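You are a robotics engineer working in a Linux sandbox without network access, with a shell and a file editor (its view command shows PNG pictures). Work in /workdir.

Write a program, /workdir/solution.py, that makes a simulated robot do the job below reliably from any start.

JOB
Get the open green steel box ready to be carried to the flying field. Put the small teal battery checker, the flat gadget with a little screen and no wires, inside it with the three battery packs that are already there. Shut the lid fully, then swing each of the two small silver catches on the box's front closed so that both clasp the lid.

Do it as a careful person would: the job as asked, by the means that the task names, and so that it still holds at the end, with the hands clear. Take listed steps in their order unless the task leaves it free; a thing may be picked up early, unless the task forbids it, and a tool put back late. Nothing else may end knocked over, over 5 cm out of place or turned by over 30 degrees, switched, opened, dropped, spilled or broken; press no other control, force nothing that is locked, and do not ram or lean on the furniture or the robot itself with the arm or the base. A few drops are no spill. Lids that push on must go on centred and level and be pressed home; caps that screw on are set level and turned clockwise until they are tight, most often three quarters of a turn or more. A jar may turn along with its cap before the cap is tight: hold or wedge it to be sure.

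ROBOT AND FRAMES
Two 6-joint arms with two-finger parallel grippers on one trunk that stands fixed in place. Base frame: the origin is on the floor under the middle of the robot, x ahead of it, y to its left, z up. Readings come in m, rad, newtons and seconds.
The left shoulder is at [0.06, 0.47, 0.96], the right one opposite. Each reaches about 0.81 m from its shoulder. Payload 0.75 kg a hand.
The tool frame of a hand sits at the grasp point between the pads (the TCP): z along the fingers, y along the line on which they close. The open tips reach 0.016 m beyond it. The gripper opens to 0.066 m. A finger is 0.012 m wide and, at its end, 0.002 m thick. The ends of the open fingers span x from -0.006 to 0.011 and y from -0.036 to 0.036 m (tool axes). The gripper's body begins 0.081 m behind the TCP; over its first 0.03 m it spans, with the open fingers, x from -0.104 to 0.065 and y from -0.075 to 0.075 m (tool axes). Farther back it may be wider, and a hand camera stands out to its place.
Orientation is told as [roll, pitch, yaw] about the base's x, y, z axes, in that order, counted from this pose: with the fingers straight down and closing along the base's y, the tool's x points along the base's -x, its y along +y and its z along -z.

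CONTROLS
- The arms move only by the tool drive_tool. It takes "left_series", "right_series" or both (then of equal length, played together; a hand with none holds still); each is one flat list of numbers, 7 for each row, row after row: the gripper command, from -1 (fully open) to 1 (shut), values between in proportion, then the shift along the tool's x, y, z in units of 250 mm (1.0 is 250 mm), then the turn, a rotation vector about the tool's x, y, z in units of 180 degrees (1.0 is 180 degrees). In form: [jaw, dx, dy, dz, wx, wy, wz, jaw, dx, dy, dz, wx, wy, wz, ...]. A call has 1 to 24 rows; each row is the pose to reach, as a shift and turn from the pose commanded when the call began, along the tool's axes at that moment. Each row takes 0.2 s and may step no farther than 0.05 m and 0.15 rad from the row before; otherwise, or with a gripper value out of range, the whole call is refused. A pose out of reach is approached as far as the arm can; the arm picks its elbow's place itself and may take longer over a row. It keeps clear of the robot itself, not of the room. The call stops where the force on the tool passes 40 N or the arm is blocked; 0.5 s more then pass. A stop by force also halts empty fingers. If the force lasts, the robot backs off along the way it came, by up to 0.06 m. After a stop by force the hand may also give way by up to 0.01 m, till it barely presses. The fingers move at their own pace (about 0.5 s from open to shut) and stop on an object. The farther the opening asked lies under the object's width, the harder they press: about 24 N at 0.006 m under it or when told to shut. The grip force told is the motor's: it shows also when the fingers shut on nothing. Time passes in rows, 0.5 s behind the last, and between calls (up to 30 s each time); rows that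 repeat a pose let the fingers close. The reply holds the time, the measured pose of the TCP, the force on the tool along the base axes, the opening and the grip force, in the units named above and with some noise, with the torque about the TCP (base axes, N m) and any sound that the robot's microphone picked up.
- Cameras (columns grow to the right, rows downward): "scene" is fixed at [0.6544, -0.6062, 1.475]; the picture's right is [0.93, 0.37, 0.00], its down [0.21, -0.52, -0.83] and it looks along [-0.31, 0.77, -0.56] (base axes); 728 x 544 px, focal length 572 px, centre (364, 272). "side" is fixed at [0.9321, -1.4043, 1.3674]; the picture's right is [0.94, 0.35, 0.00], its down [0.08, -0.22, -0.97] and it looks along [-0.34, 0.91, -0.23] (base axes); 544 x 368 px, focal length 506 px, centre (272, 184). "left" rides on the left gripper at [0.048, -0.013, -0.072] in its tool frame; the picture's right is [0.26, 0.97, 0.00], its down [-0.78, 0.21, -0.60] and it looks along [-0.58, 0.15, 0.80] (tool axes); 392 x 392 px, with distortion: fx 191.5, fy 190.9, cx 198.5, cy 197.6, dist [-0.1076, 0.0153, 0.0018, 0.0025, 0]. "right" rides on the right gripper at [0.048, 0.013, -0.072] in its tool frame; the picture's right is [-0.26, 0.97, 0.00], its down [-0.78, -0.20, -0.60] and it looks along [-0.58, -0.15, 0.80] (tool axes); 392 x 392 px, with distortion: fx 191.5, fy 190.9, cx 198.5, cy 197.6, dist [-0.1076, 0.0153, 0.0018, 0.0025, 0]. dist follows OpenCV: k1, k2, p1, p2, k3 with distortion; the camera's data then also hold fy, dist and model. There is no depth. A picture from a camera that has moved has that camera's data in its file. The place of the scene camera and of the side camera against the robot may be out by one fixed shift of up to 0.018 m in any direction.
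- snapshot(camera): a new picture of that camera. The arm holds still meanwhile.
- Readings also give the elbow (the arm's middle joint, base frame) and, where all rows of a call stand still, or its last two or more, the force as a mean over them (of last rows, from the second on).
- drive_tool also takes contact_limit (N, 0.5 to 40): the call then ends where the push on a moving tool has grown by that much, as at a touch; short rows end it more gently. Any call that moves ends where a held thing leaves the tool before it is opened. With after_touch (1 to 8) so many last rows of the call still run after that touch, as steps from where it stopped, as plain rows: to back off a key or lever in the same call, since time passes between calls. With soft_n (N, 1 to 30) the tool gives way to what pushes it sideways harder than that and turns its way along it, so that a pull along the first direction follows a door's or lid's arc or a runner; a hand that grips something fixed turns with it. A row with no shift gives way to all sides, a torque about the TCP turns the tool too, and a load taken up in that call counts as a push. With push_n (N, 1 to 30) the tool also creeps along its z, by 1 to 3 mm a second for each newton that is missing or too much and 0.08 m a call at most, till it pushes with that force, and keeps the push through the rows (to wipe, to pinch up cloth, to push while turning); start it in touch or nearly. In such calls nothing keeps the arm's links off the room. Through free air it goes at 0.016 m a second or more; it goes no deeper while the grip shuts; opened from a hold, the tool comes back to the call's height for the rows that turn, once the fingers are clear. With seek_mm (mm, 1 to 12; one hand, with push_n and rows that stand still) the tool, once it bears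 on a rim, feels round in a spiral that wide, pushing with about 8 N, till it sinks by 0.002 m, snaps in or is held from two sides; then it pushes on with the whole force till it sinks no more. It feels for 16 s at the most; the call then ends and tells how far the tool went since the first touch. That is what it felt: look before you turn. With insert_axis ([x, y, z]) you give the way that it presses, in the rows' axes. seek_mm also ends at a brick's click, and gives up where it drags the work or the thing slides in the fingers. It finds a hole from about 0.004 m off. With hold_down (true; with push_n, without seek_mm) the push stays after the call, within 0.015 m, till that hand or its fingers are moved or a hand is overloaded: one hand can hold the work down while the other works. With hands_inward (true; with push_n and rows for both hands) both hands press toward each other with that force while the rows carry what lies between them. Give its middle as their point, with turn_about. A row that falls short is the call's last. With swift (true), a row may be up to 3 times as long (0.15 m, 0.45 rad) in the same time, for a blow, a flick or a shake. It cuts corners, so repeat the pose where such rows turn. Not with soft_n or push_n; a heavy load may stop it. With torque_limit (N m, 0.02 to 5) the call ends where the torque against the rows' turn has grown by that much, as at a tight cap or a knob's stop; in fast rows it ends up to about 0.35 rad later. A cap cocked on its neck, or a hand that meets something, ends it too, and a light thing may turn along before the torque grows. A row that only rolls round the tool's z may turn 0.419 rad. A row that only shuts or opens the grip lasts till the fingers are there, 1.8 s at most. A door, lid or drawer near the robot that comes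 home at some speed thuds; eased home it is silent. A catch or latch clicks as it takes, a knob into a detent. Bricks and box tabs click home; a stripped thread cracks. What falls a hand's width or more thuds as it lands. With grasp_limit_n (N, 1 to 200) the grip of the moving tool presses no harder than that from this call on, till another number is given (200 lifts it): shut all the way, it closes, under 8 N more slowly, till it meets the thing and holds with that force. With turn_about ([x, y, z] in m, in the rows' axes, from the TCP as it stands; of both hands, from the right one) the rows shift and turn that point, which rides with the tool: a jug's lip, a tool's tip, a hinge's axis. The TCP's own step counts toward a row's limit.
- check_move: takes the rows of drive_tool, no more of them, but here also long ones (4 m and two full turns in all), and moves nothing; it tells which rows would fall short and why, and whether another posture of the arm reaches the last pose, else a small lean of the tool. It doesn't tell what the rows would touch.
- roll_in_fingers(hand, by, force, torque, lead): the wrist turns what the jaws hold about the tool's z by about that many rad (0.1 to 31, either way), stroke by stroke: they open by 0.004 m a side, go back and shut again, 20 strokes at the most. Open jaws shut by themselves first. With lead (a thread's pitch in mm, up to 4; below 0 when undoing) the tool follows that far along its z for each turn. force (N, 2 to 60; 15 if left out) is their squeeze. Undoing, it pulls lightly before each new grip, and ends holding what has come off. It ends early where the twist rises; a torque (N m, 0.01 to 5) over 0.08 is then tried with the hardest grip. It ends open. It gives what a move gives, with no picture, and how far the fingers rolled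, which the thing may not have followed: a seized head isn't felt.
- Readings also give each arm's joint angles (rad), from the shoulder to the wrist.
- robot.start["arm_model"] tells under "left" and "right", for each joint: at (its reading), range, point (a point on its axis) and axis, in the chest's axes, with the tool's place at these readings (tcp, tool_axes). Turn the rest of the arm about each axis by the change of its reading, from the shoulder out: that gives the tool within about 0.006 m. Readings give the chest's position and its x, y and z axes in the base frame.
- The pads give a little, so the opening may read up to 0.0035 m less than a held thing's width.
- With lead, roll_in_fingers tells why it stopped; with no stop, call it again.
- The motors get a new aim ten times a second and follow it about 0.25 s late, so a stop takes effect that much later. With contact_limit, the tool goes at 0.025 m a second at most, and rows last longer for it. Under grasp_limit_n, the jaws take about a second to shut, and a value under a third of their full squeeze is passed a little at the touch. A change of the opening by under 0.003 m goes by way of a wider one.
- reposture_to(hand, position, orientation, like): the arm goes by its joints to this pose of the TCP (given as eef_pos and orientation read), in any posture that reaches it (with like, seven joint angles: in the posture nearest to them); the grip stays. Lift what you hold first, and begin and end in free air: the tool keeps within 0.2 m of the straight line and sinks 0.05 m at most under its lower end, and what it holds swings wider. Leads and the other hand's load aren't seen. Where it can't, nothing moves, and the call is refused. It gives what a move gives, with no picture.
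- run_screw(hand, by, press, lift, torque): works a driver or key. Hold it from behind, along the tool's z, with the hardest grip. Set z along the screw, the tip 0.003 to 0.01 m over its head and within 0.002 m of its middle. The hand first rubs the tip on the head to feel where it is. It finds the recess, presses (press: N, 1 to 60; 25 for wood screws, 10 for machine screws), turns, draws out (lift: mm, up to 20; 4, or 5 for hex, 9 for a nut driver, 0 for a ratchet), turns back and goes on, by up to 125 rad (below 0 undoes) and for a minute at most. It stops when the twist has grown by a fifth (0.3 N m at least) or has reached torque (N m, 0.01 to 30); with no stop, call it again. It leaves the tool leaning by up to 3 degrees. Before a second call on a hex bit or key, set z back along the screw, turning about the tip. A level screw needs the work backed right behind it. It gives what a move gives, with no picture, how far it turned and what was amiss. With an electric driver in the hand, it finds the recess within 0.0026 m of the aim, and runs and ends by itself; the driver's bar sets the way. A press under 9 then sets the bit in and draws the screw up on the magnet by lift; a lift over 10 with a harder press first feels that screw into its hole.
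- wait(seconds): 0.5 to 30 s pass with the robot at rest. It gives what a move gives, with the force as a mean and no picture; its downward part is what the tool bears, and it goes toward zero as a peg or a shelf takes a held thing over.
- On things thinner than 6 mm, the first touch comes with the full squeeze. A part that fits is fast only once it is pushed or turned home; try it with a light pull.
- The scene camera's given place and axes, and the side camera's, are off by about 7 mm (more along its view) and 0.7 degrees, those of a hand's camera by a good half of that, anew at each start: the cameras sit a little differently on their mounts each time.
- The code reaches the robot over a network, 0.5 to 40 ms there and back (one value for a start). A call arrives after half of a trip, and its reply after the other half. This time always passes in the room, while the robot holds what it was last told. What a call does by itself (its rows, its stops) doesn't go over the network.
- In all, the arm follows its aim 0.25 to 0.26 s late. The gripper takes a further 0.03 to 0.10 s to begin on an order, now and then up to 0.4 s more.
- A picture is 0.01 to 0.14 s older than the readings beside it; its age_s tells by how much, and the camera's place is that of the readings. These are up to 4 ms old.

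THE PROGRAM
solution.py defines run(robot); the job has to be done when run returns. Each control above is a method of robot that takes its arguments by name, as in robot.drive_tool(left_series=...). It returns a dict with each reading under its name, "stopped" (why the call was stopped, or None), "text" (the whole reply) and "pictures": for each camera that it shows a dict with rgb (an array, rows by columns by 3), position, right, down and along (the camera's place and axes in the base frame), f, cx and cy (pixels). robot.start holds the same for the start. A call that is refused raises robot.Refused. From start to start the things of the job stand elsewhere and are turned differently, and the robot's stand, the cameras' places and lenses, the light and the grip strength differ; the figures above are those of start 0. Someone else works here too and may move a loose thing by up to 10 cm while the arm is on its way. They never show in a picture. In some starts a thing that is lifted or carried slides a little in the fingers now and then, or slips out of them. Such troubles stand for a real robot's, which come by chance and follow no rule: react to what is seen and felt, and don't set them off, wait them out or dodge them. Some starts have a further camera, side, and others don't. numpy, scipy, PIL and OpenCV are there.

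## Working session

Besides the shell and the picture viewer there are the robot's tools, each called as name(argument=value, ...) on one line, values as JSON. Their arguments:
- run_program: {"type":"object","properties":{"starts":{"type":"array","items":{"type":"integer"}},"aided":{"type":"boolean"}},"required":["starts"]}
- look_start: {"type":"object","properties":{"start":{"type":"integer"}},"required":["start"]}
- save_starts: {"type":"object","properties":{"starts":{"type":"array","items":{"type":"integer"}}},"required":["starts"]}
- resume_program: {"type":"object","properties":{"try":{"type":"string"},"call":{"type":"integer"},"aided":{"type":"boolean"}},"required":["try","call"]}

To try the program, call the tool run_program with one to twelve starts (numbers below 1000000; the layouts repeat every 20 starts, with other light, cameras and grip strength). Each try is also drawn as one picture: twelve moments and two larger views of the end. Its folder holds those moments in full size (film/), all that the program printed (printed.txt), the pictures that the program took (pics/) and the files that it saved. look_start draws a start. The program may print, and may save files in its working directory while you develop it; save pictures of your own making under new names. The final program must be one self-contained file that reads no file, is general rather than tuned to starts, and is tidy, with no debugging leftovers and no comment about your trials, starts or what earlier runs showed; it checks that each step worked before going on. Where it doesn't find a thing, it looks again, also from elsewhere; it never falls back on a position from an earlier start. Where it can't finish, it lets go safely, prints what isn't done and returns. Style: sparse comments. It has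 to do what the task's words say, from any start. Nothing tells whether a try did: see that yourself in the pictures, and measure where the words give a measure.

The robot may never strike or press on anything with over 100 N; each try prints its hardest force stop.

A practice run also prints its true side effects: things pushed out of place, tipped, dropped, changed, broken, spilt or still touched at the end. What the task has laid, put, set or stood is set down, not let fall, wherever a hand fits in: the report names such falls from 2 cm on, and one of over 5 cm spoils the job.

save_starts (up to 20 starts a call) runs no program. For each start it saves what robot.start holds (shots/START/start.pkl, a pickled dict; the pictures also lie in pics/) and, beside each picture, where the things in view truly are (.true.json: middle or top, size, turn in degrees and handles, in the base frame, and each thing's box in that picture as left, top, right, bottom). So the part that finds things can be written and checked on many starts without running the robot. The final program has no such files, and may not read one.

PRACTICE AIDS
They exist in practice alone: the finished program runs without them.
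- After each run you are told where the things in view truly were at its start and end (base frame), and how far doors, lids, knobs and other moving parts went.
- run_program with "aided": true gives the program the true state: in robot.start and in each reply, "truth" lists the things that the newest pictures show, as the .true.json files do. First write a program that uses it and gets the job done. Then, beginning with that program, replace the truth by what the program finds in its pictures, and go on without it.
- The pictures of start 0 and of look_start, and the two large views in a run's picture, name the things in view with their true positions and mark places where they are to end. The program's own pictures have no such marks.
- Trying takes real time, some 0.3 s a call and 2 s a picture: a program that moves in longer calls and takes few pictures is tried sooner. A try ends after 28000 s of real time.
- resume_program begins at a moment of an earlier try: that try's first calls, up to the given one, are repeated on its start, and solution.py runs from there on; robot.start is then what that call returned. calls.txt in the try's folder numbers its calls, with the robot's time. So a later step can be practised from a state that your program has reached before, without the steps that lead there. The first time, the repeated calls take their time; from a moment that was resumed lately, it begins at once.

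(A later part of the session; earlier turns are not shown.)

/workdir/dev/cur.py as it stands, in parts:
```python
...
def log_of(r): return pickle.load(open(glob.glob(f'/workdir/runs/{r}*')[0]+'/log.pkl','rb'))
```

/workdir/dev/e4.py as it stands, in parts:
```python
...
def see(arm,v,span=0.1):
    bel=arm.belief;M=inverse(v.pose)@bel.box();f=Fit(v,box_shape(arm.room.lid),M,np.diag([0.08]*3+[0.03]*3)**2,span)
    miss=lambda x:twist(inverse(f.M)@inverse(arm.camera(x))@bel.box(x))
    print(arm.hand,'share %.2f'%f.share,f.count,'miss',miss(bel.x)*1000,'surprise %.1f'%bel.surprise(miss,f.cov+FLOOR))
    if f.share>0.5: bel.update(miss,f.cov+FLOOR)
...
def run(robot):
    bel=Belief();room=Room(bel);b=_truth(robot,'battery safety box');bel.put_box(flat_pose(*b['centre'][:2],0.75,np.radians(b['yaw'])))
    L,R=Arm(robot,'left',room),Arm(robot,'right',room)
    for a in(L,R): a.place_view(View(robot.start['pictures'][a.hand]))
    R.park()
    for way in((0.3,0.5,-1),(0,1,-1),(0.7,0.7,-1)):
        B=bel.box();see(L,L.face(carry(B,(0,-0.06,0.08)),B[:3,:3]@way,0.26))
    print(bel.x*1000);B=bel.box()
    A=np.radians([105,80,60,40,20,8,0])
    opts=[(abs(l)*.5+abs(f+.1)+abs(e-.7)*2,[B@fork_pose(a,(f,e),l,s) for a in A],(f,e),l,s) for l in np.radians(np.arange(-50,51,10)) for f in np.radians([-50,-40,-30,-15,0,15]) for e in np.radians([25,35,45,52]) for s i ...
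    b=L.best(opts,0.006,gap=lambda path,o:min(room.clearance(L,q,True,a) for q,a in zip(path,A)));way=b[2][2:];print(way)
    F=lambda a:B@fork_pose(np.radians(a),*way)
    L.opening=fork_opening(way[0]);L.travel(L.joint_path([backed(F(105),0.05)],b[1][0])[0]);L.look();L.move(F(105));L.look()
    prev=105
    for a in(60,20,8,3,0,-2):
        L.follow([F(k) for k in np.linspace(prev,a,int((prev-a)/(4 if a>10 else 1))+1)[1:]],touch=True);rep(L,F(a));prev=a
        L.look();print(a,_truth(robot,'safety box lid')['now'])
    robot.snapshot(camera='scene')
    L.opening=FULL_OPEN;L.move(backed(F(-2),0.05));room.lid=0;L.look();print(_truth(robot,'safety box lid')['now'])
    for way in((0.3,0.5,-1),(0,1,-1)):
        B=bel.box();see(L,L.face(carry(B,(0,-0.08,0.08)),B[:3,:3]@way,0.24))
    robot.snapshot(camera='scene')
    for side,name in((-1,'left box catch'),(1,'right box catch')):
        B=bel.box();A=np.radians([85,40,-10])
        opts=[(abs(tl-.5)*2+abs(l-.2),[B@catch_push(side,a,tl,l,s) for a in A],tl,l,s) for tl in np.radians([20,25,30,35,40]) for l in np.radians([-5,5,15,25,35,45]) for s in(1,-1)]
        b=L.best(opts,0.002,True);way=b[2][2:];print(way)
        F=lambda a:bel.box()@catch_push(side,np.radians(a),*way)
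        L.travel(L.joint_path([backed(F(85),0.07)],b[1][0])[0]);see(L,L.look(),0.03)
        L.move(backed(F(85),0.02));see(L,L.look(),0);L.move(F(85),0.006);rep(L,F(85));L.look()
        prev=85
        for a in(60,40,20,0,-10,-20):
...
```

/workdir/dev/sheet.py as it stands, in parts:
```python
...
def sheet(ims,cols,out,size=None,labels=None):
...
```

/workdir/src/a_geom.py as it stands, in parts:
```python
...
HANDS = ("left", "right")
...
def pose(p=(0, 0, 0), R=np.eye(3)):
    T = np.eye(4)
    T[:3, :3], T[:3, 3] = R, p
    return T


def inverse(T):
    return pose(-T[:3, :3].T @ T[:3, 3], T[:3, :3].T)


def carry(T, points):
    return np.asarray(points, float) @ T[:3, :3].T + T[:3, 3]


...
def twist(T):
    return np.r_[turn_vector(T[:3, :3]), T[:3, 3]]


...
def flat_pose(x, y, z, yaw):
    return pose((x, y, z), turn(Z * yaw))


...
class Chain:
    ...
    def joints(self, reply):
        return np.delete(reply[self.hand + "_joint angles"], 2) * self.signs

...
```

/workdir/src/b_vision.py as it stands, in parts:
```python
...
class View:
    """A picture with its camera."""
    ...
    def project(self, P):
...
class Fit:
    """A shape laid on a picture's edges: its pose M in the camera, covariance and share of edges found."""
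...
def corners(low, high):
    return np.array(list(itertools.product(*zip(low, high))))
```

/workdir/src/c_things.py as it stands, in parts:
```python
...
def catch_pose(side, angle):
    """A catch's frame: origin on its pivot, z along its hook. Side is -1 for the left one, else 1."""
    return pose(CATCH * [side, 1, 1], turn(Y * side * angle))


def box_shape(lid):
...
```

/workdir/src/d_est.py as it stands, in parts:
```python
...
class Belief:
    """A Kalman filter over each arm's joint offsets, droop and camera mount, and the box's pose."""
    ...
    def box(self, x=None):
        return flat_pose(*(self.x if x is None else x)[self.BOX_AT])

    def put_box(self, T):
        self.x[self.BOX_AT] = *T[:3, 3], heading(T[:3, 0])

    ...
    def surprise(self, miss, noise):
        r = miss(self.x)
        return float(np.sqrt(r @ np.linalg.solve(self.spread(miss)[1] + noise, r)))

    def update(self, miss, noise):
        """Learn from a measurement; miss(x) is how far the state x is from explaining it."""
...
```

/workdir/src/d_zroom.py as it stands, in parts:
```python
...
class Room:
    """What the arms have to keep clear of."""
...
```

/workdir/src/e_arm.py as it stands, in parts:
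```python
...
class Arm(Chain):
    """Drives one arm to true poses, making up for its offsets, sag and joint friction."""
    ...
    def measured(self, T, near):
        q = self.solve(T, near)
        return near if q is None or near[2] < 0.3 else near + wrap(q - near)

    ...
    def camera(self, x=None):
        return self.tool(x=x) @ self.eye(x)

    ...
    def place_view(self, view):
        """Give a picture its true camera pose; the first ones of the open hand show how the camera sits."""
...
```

View /workdir/v/s.png

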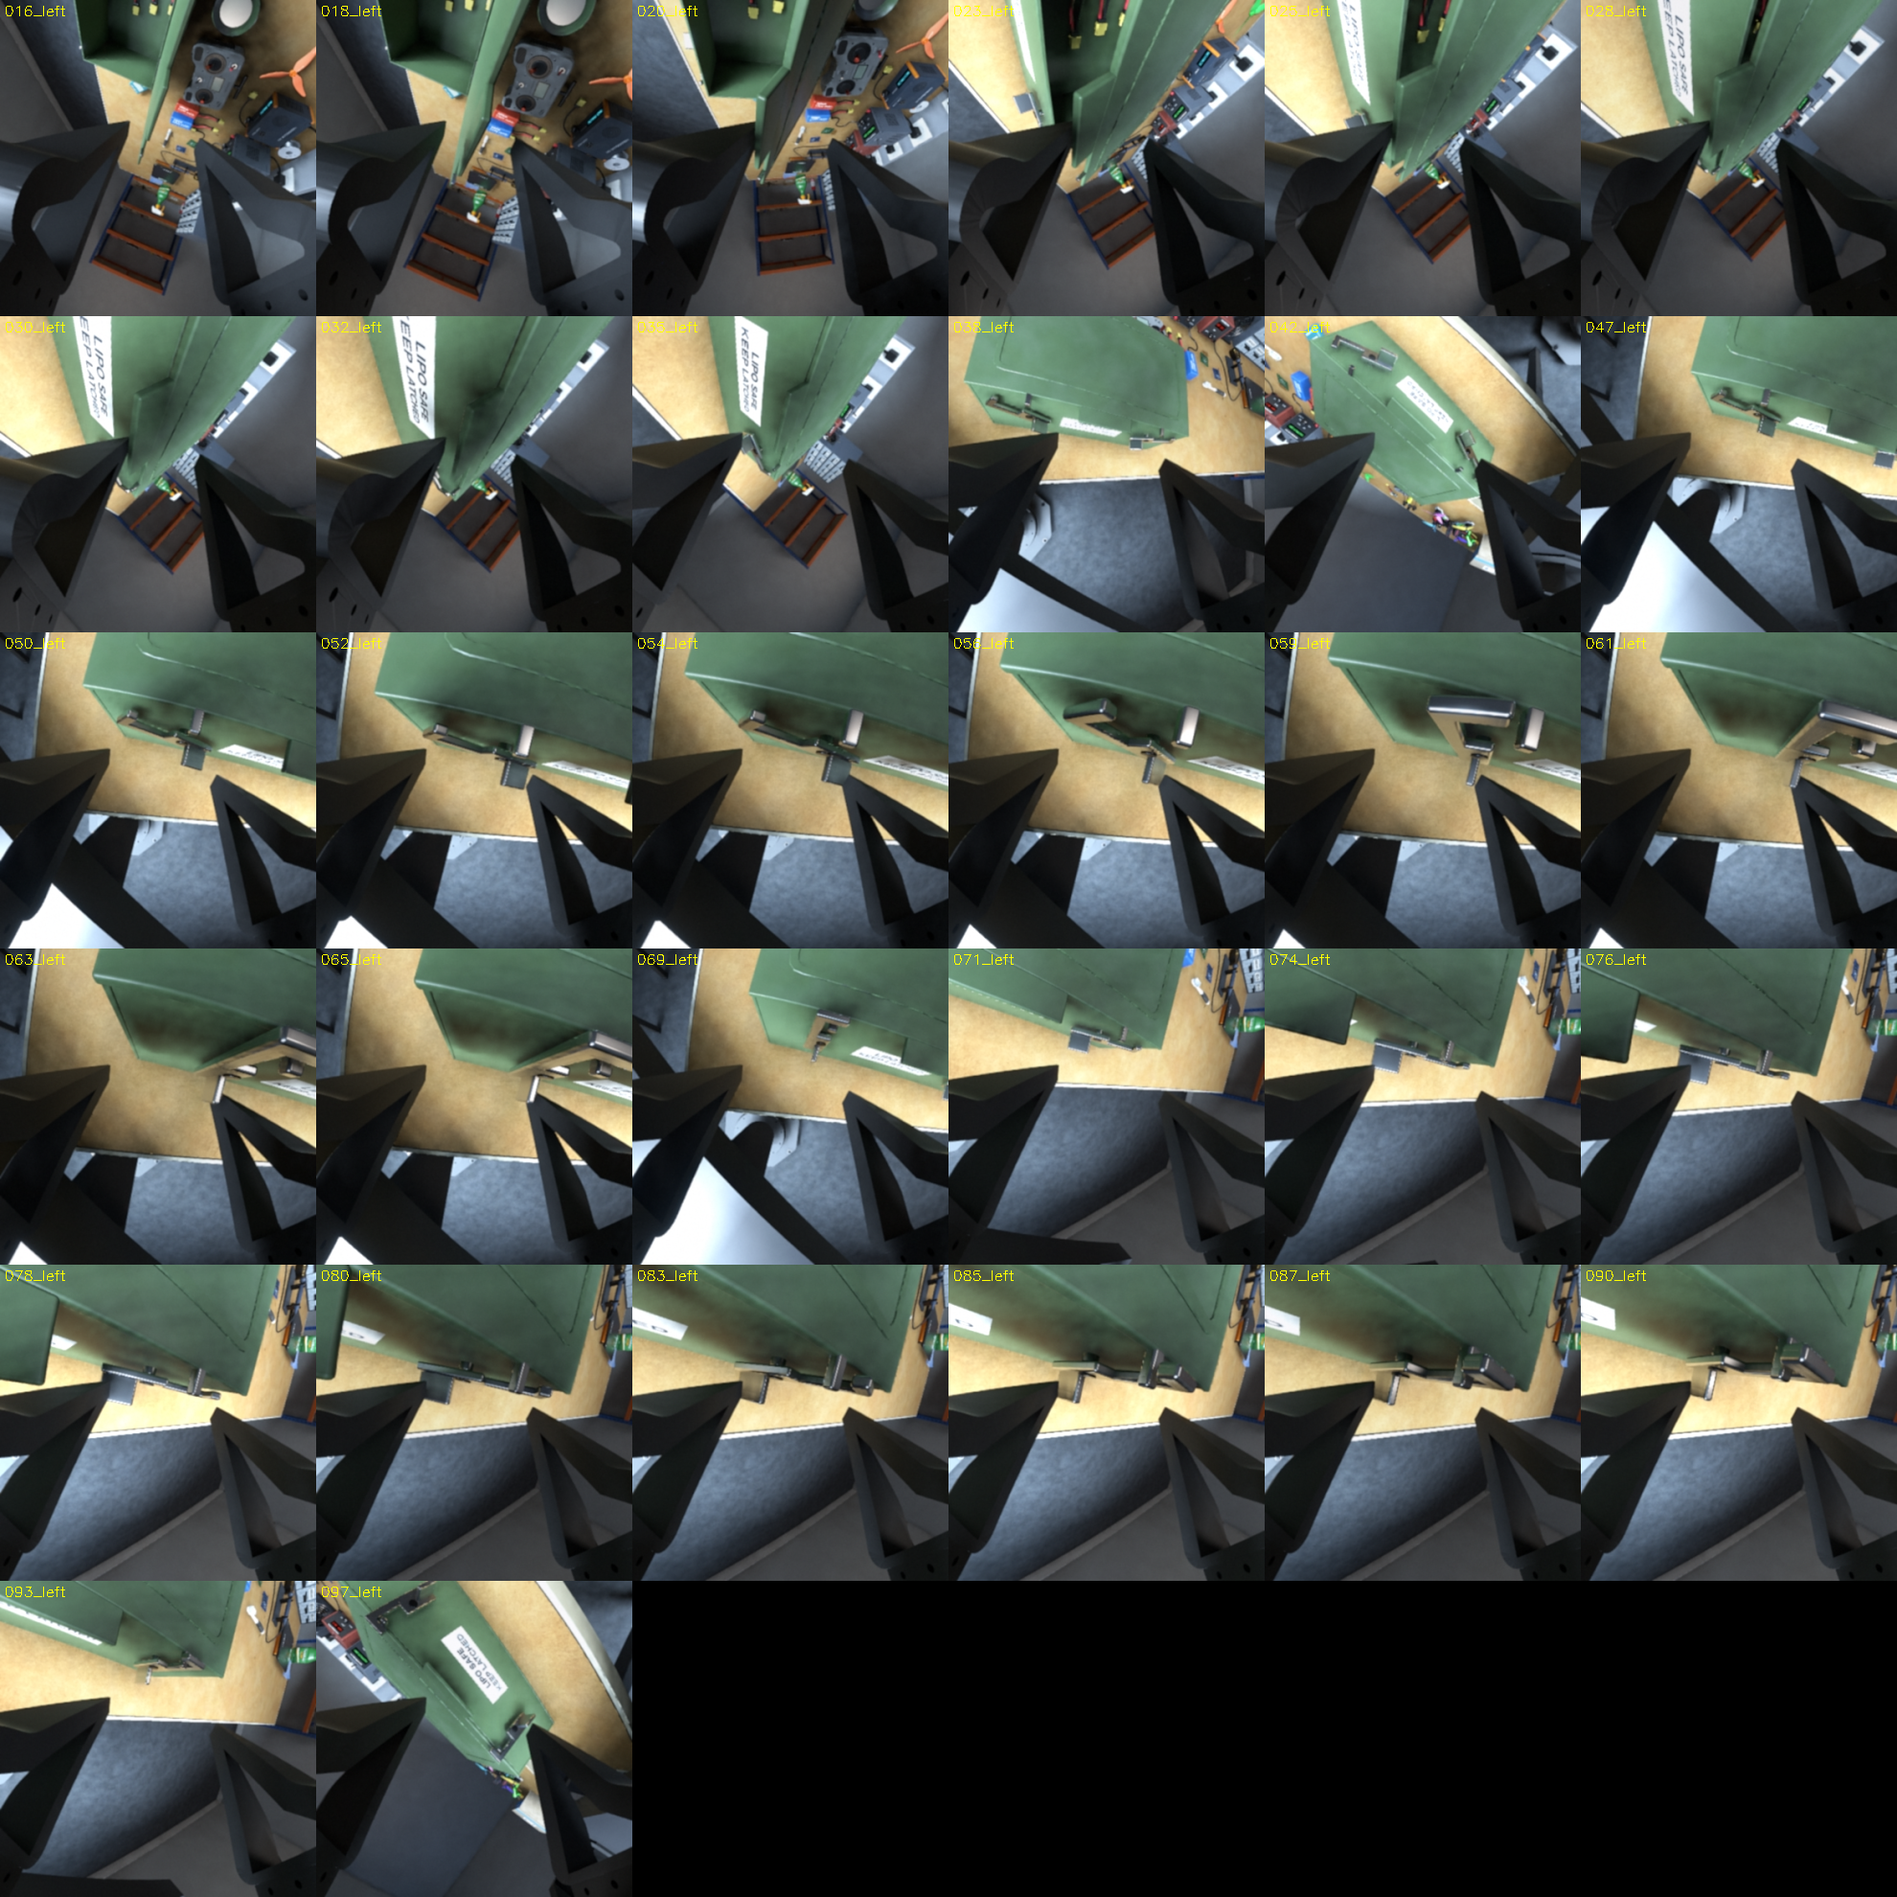

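```bash
cd /workdir; cat > dev/replay.py <<'E'
from dev.cur import *
from dev.zoom import zoom
from dev.sheet import sheet
def snaps(run):
    """(call no, hand, picture, last drive reply, truth dict)"""
    st,log=log_of(run);last=st;out=[];tr={t['name']:t for t in st.get('truth',[])}
    for k,(n,kw,r) in enumerate(log,1):
        tr={**tr,**{t['name']:t for t in r.get('truth',[])}}
        if n=='snapshot': out.append((k,kw['camera'],r['pictures'][kw['camera']],last,tr))
        elif 'left_eef_pos' in r: last=r
    return st,out
def rig(st):
    class Rb: start=st
    bel=Belief();room=Room(bel);arms={h:Arm(Rb,h,room) for h in HANDS}
    for h,a in arms.items(): a.place_view(View(st['pictures'][h]))
    return bel,room,arms
def view_of(arms,cam,pic,last):
    v=View(pic)
    if cam in arms:
        a=arms[cam];a.reply=last;a.q=a.measured(v.pose@inverse(a.lens),a.joints(last));a.place_view(v)
    return v
def canvas(v,k=2,g=0.6): return cv2.resize(cv2.cvtColor((255*(v.rgb/255)**g).astype(np.uint8),cv2.COLOR_RGB2BGR),None,fx=k,fy=k,interpolation=cv2.INTER_CUBIC)
def dots(im,uv,c,k=2,r=1):
    for p in uv: cv2.circle(im,tuple(np.round((p+.5)*k-.5).astype(int).tolist()),r,c,-1)
def wire(im,v,M,low,high,c,k=2):
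    C=corners(low,high)
    for i,j in itertools.combinations(range(8),2):
        if bin(i^j).count('1')==1:
            uv=(v.project(carry(M,np.linspace(C[i],C[j],8)))+.5)*k-.5;cv2.polylines(im,[(uv*8).astype(np.int32)],False,c,1,cv2.LINE_AA,3)
E
cat > dev/r1.py <<'E'
from dev.replay import *
st,S=snaps('006');bel,room,arms=rig(st);b=[t for t in st['truth'] if t['name']=='battery safety box'][0];bel.put_box(flat_pose(*b['centre'][:2],0.75,np.radians(b['yaw'])))
FLOOR=np.diag([0.003]*3+[0.0007]*3)**2;ims=[];lab=[]
for k,cam,pic,last,tr in S:
    if cam!='left': continue
    lid=np.radians(tr['safety box lid']['now']);v=view_of(arms,cam,pic,last);arm=arms[cam]
    if 0.01<lid<1.8: continue
    M=inverse(v.pose)@bel.box();f=Fit(v,box_shape(lid),M,np.diag([0.08]*3+[0.03]*3)**2,0.1 if k<10 else 0.03)
    miss=lambda x:twist(inverse(f.M)@inverse(arm.camera(x))@bel.box(x))
    print(k,'share %.2f'%f.share,f.count,'miss',miss(bel.x)*1000,'sd',np.sqrt(np.diag(f.cov))*1000,'surprise %.1f'%bel.surprise(miss,f.cov+FLOOR))
    if k<10 or k in(33,36,82): bel.update(miss,f.cov+FLOOR)
    if k in(8,33,36,40,44,60,64,66,82):
        im=canvas(v);dots(im,f.pixels[f.good],(0,255,0));dots(im,f.pixels[~f.good],(0,0,255));ims.append(im);lab.append(k)
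sheet(ims,3,'v/s.png',660,lab)
E
python3 -m dev.r1; grep snapshot runs/006_start0/calls.txt | cut -d' ' -f1 | tr '\n' ' '
```

```text
4 share 0.85 264 miss [ 46.0 -43.3 -49.5  21.6  -5.0  18.8] sd [3.3 4.9 2.6 0.2 0.3 0.5] surprise 1.7
7 share 0.88 373 miss [-17.0  -0.7  -0.9   1.8  -3.3  -3.1] sd [2.5 2.7 2.3 0.3 0.3 0.3] surprise 1.7
10 share 0.77 279 miss [ -0.0 -15.8  -3.9   3.1   2.0  -3.0] sd [2.6 4.2 2.3 0.7 0.4 0.7] surprise 3.4
12 share 0.61 113 miss [ 2.0 -2.0  4.6 -8.7  2.1  4.8] sd [3.5 6.0 3.2 1.6 1.2 1.6] surprise 4.6
14 share 0.61 155 miss [-12.1  19.7   4.6  -2.8  -2.7   1.1] sd [3.7 2.6 2.3 1.4 1.1 1.2] surprise 2.5
24 share 0.88 234 miss [-11.6  13.2   4.5   2.9  -0.4  -2.5] sd [1.4 2.5 2.7 0.8 0.3 0.3] surprise 4.9
26 share 0.88 230 miss [-14.2   8.5   3.6   3.5  -0.8  -2.4] sd [1.5 2.2 2.7 0.7 0.2 0.2] surprise 4.6
29 share 0.82 216 miss [-12.3   0.6  -7.1   2.5   0.1  -2.9] sd [1.8 2.7 3.7 0.7 0.3 0.3] surprise 3.4
31 share 0.87 263 miss [ 7.9  4.7  3.8 -0.1  1.2 -0.6] sd [2.8 4.2 2.2 0.2 0.3 0.4] surprise 2.2
34 share 0.92 315 miss [-1.7  3.2  1.2  0.2  0.6 -1.3] sd [2.6 3.0 2.5 0.2 0.3 0.3] surprise 1.5
38 share 0.87 223 miss [12.3  4.1  3.9 -0.6  2.5 -0.0] sd [3.2 6.7 2.2 0.6 0.3 0.8] surprise 2.3
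40 share 0.94 240 miss [ 6.4  7.8  3.4 -0.1  1.5 -1.0] sd [1.9 6.3 1.7 0.5 0.2 0.6] surprise 1.9
42 share 0.81 205 miss [ 8.4  7.9  2.0  0.1  1.6 -1.9] sd [2.6 8.6 1.8 0.6 0.2 0.7] surprise 2.4
44 share 0.90 215 miss [ 9.5 17.8  3.2 -0.5  1.7 -2.4] sd [2.3 6.4 1.7 0.5 0.2 0.6] surprise 3.0
46 share 0.89 203 miss [ 9.8 21.0  4.3 -0.7  1.8 -2.5] sd [2.8 6.3 1.7 0.4 0.2 0.5] surprise 3.3
48 share 0.85 182 miss [13.3 25.8  4.6 -0.9  2.2 -2.6] sd [3.0 5.4 1.8 0.4 0.2 0.5] surprise 4.0
50 share 0.81 167 miss [11.7 24.1  2.9 -1.0  2.2 -2.8] sd [6.6 7.5 2.8 0.4 0.2 1.2] surprise 4.0
52 share 0.81 166 miss [10.6 20.0  2.1 -0.7  1.7 -1.9] sd [6.4 6.3 2.6 0.4 0.2 1.4] surprise 3.2
54 share 0.90 187 miss [-2.7  9.3  2.7  0.3  2.3 -4.5] sd [3.3 4.3 2.0 0.3 0.2 0.7] surprise 4.1
57 share 0.97 245 miss [23.0 11.4  7.9  0.0  2.8  0.4] sd [2.2 5.1 2.0 0.5 0.2 0.6] surprise 4.4
59 share 0.87 130 miss [ 3.1 -8.1  4.7  5.5  0.5 -6.1] sd [ 2.8 12.7  2.8  2.4  0.6  2.6] surprise 4.1
61 share 0.72 105 miss [-11.2 -62.5  -9.7 -15.2  -4.0  -2.9] sd [ 3.3 14.7  2.1  3.2  0.5  2.9] surprise 16.5
63 share 0.72 133 miss [-3.2  1.3 -1.3  3.6 -0.8 -4.1] sd [2.6 4.4 2.7 0.7 0.3 0.8] surprise 3.6
65 share 0.72 132 miss [-7.1 -0.6 -4.4  3.9 -0.4 -4.7] sd [2.5 4.2 2.6 0.7 0.3 0.7] surprise 4.0
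67 share 0.70 141 miss [ -7.5  -0.1 -21.6   5.3  -0.1  -4.9] sd [2.0 3.6 2.2 0.5 0.3 0.6] surprise 6.6
69 share 0.58 107 miss [-25.5 -21.1   1.9  -5.0  -1.1  -6.0] sd [3.3 9.5 4.2 1.4 0.5 1.6] surprise 5.8
71 share 0.71 130 miss [-4.2  8.0  4.2  2.4 -0.9 -3.3] sd [2.2 6.9 2.5 0.6 0.2 1.0] surprise 3.5
73 share 0.68 90 miss [-24.0 -35.1  -6.6  26.3   0.2 -15.6] sd [ 3.0 15.3  7.6  3.0  0.7  2.0] surprise 9.7
75 share 0.65 115 miss [ -3.6   8.7 -29.9   1.6  -0.6  -3.5] sd [3.0 7.2 2.7 0.6 0.3 1.1] surprise 7.1
78 share 0.94 137 miss [-8.5 12.8 -6.3  3.6 -0.4 -5.2] sd [ 1.9 16.0  4.6  2.3  0.6  2.4] surprise 4.3
81 share 0.87 240 miss [ -7.1  -5.4 -12.0  -1.2   0.3  -2.2] sd [2.2 1.8 3.1 0.4 0.4 0.2] surprise 3.2
4 7 10 12 14 16 18 20 22 24 26 27 29 31 34 35 38 40 42 44 46 48 50 52 54 57 59 61 63 65 67 69 71 73 75 78 81 82 
```

```bash
cd /workdir; sed -i 's/if k<10 or k in(33,36,82)/if k<11 or k in(31,34,81)/; s/if k in(8,33,36,40,44,60,64,66,82)/if k in(7,10,31,34,40,44,57,63,81)/' dev/r1.py; python3 -m dev.r1 >/dev/null
```

```text
(no output)
```

View /workdir/v/s.png

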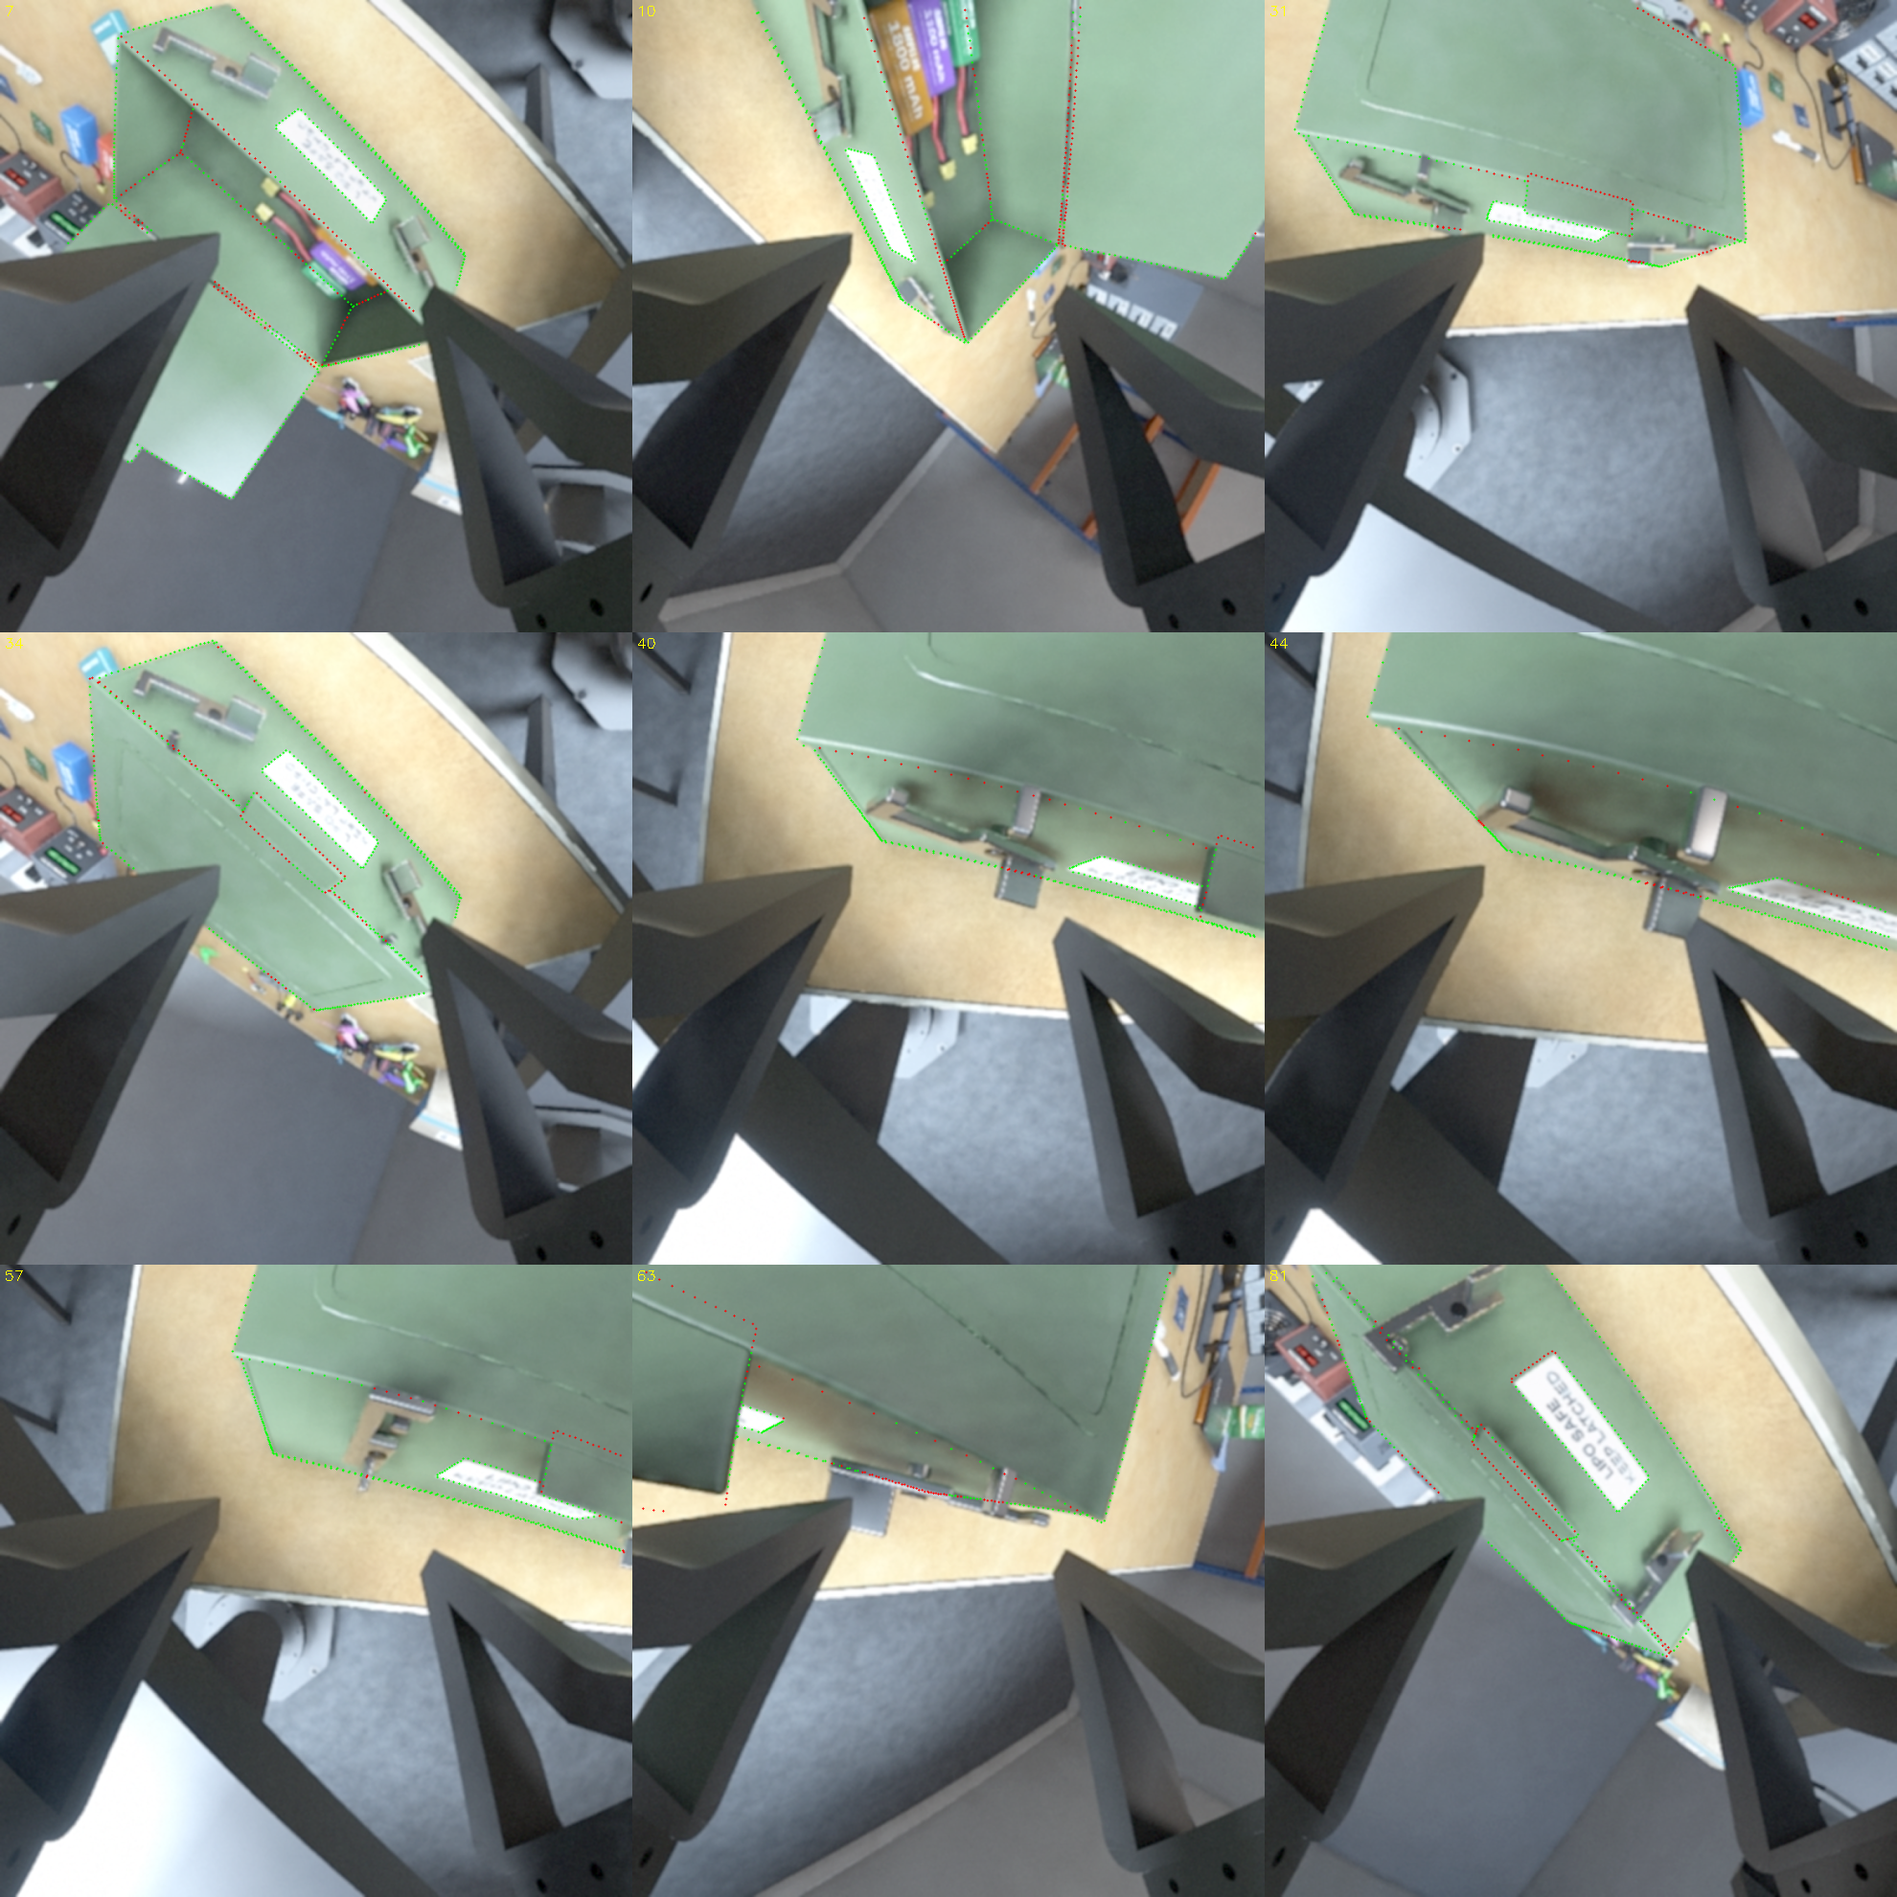

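```bash
cd /workdir; cat > dev/r2.py <<'E'
from dev.replay import *
st,S=snaps('006');bel,room,arms=rig(st);b=[t for t in st['truth'] if t['name']=='battery safety box'][0];bel.put_box(flat_pose(*b['centre'][:2],0.75,np.radians(b['yaw'])))
FLOOR=np.diag([0.003]*3+[0.0007]*3)**2;ims=[];lab=[]
PARTS=[((-0.008,-0.002,-0.03),(0.008,0.002,0.008)),((0.004,-0.002,0.008),(0.01,0.002,0.046)),((-0.01,-0.002,0.04),(0.01,0.002,0.046)),((-0.0015,-0.02,-0.03),(0.0015,-0.002,-0.008))]
if len(sys.argv)>1: exec(open(sys.argv[1]).read())
for k,cam,pic,last,tr in S:
    if cam!='left': continue
    lid=np.radians(tr['safety box lid']['now']);v=view_of(arms,cam,pic,last);arm=arms[cam]
    if 0.01<lid<1.8: continue
    M=inverse(v.pose)@bel.box();f=Fit(v,box_shape(lid),M,np.diag([0.08]*3+[0.03]*3)**2,0.1 if k<10 else 0.03)
    miss=lambda x:twist(inverse(f.M)@inverse(arm.camera(x))@bel.box(x))
    if k<11 or k in(31,34,81): bel.update(miss,f.cov+FLOOR)
    for kk,side,h in((34,1,40),(81,1,50),(81,-1,45),(40,-1,80),(44,-1,90),(57,-1,50),(52,-1,90),(10,-1,60),(31,-1,45)):
        if kk!=k: continue
        K=int(round(330/h));a=np.radians(tr[('left','right')[side>0]+' box catch']['now']);im=canvas(v,K)
        for lo,hi in PARTS: wire(im,v,f.M@catch_pose(side,a),np.array(lo)*[side,1,1],np.array(hi)*[side,1,1],(0,0,255),K)
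        wire(im,v,f.M,(side*.09-.0025,-.104,.11),(side*.09+.0025,-.09,.114),(255,0,0),K)
        c=(v.project(carry(f.M@catch_pose(side,a),(0,0,0.008)))*K).astype(int)
        im=cv2.copyMakeBorder(im,330,330,330,330,0)[c[1]:c[1]+660,c[0]:c[0]+660];ims.append(im);lab.append(k)
sheet(ims,3,'v/s.png',620,lab)
E
python3 -m dev.r2
```

```text
(no output)
```

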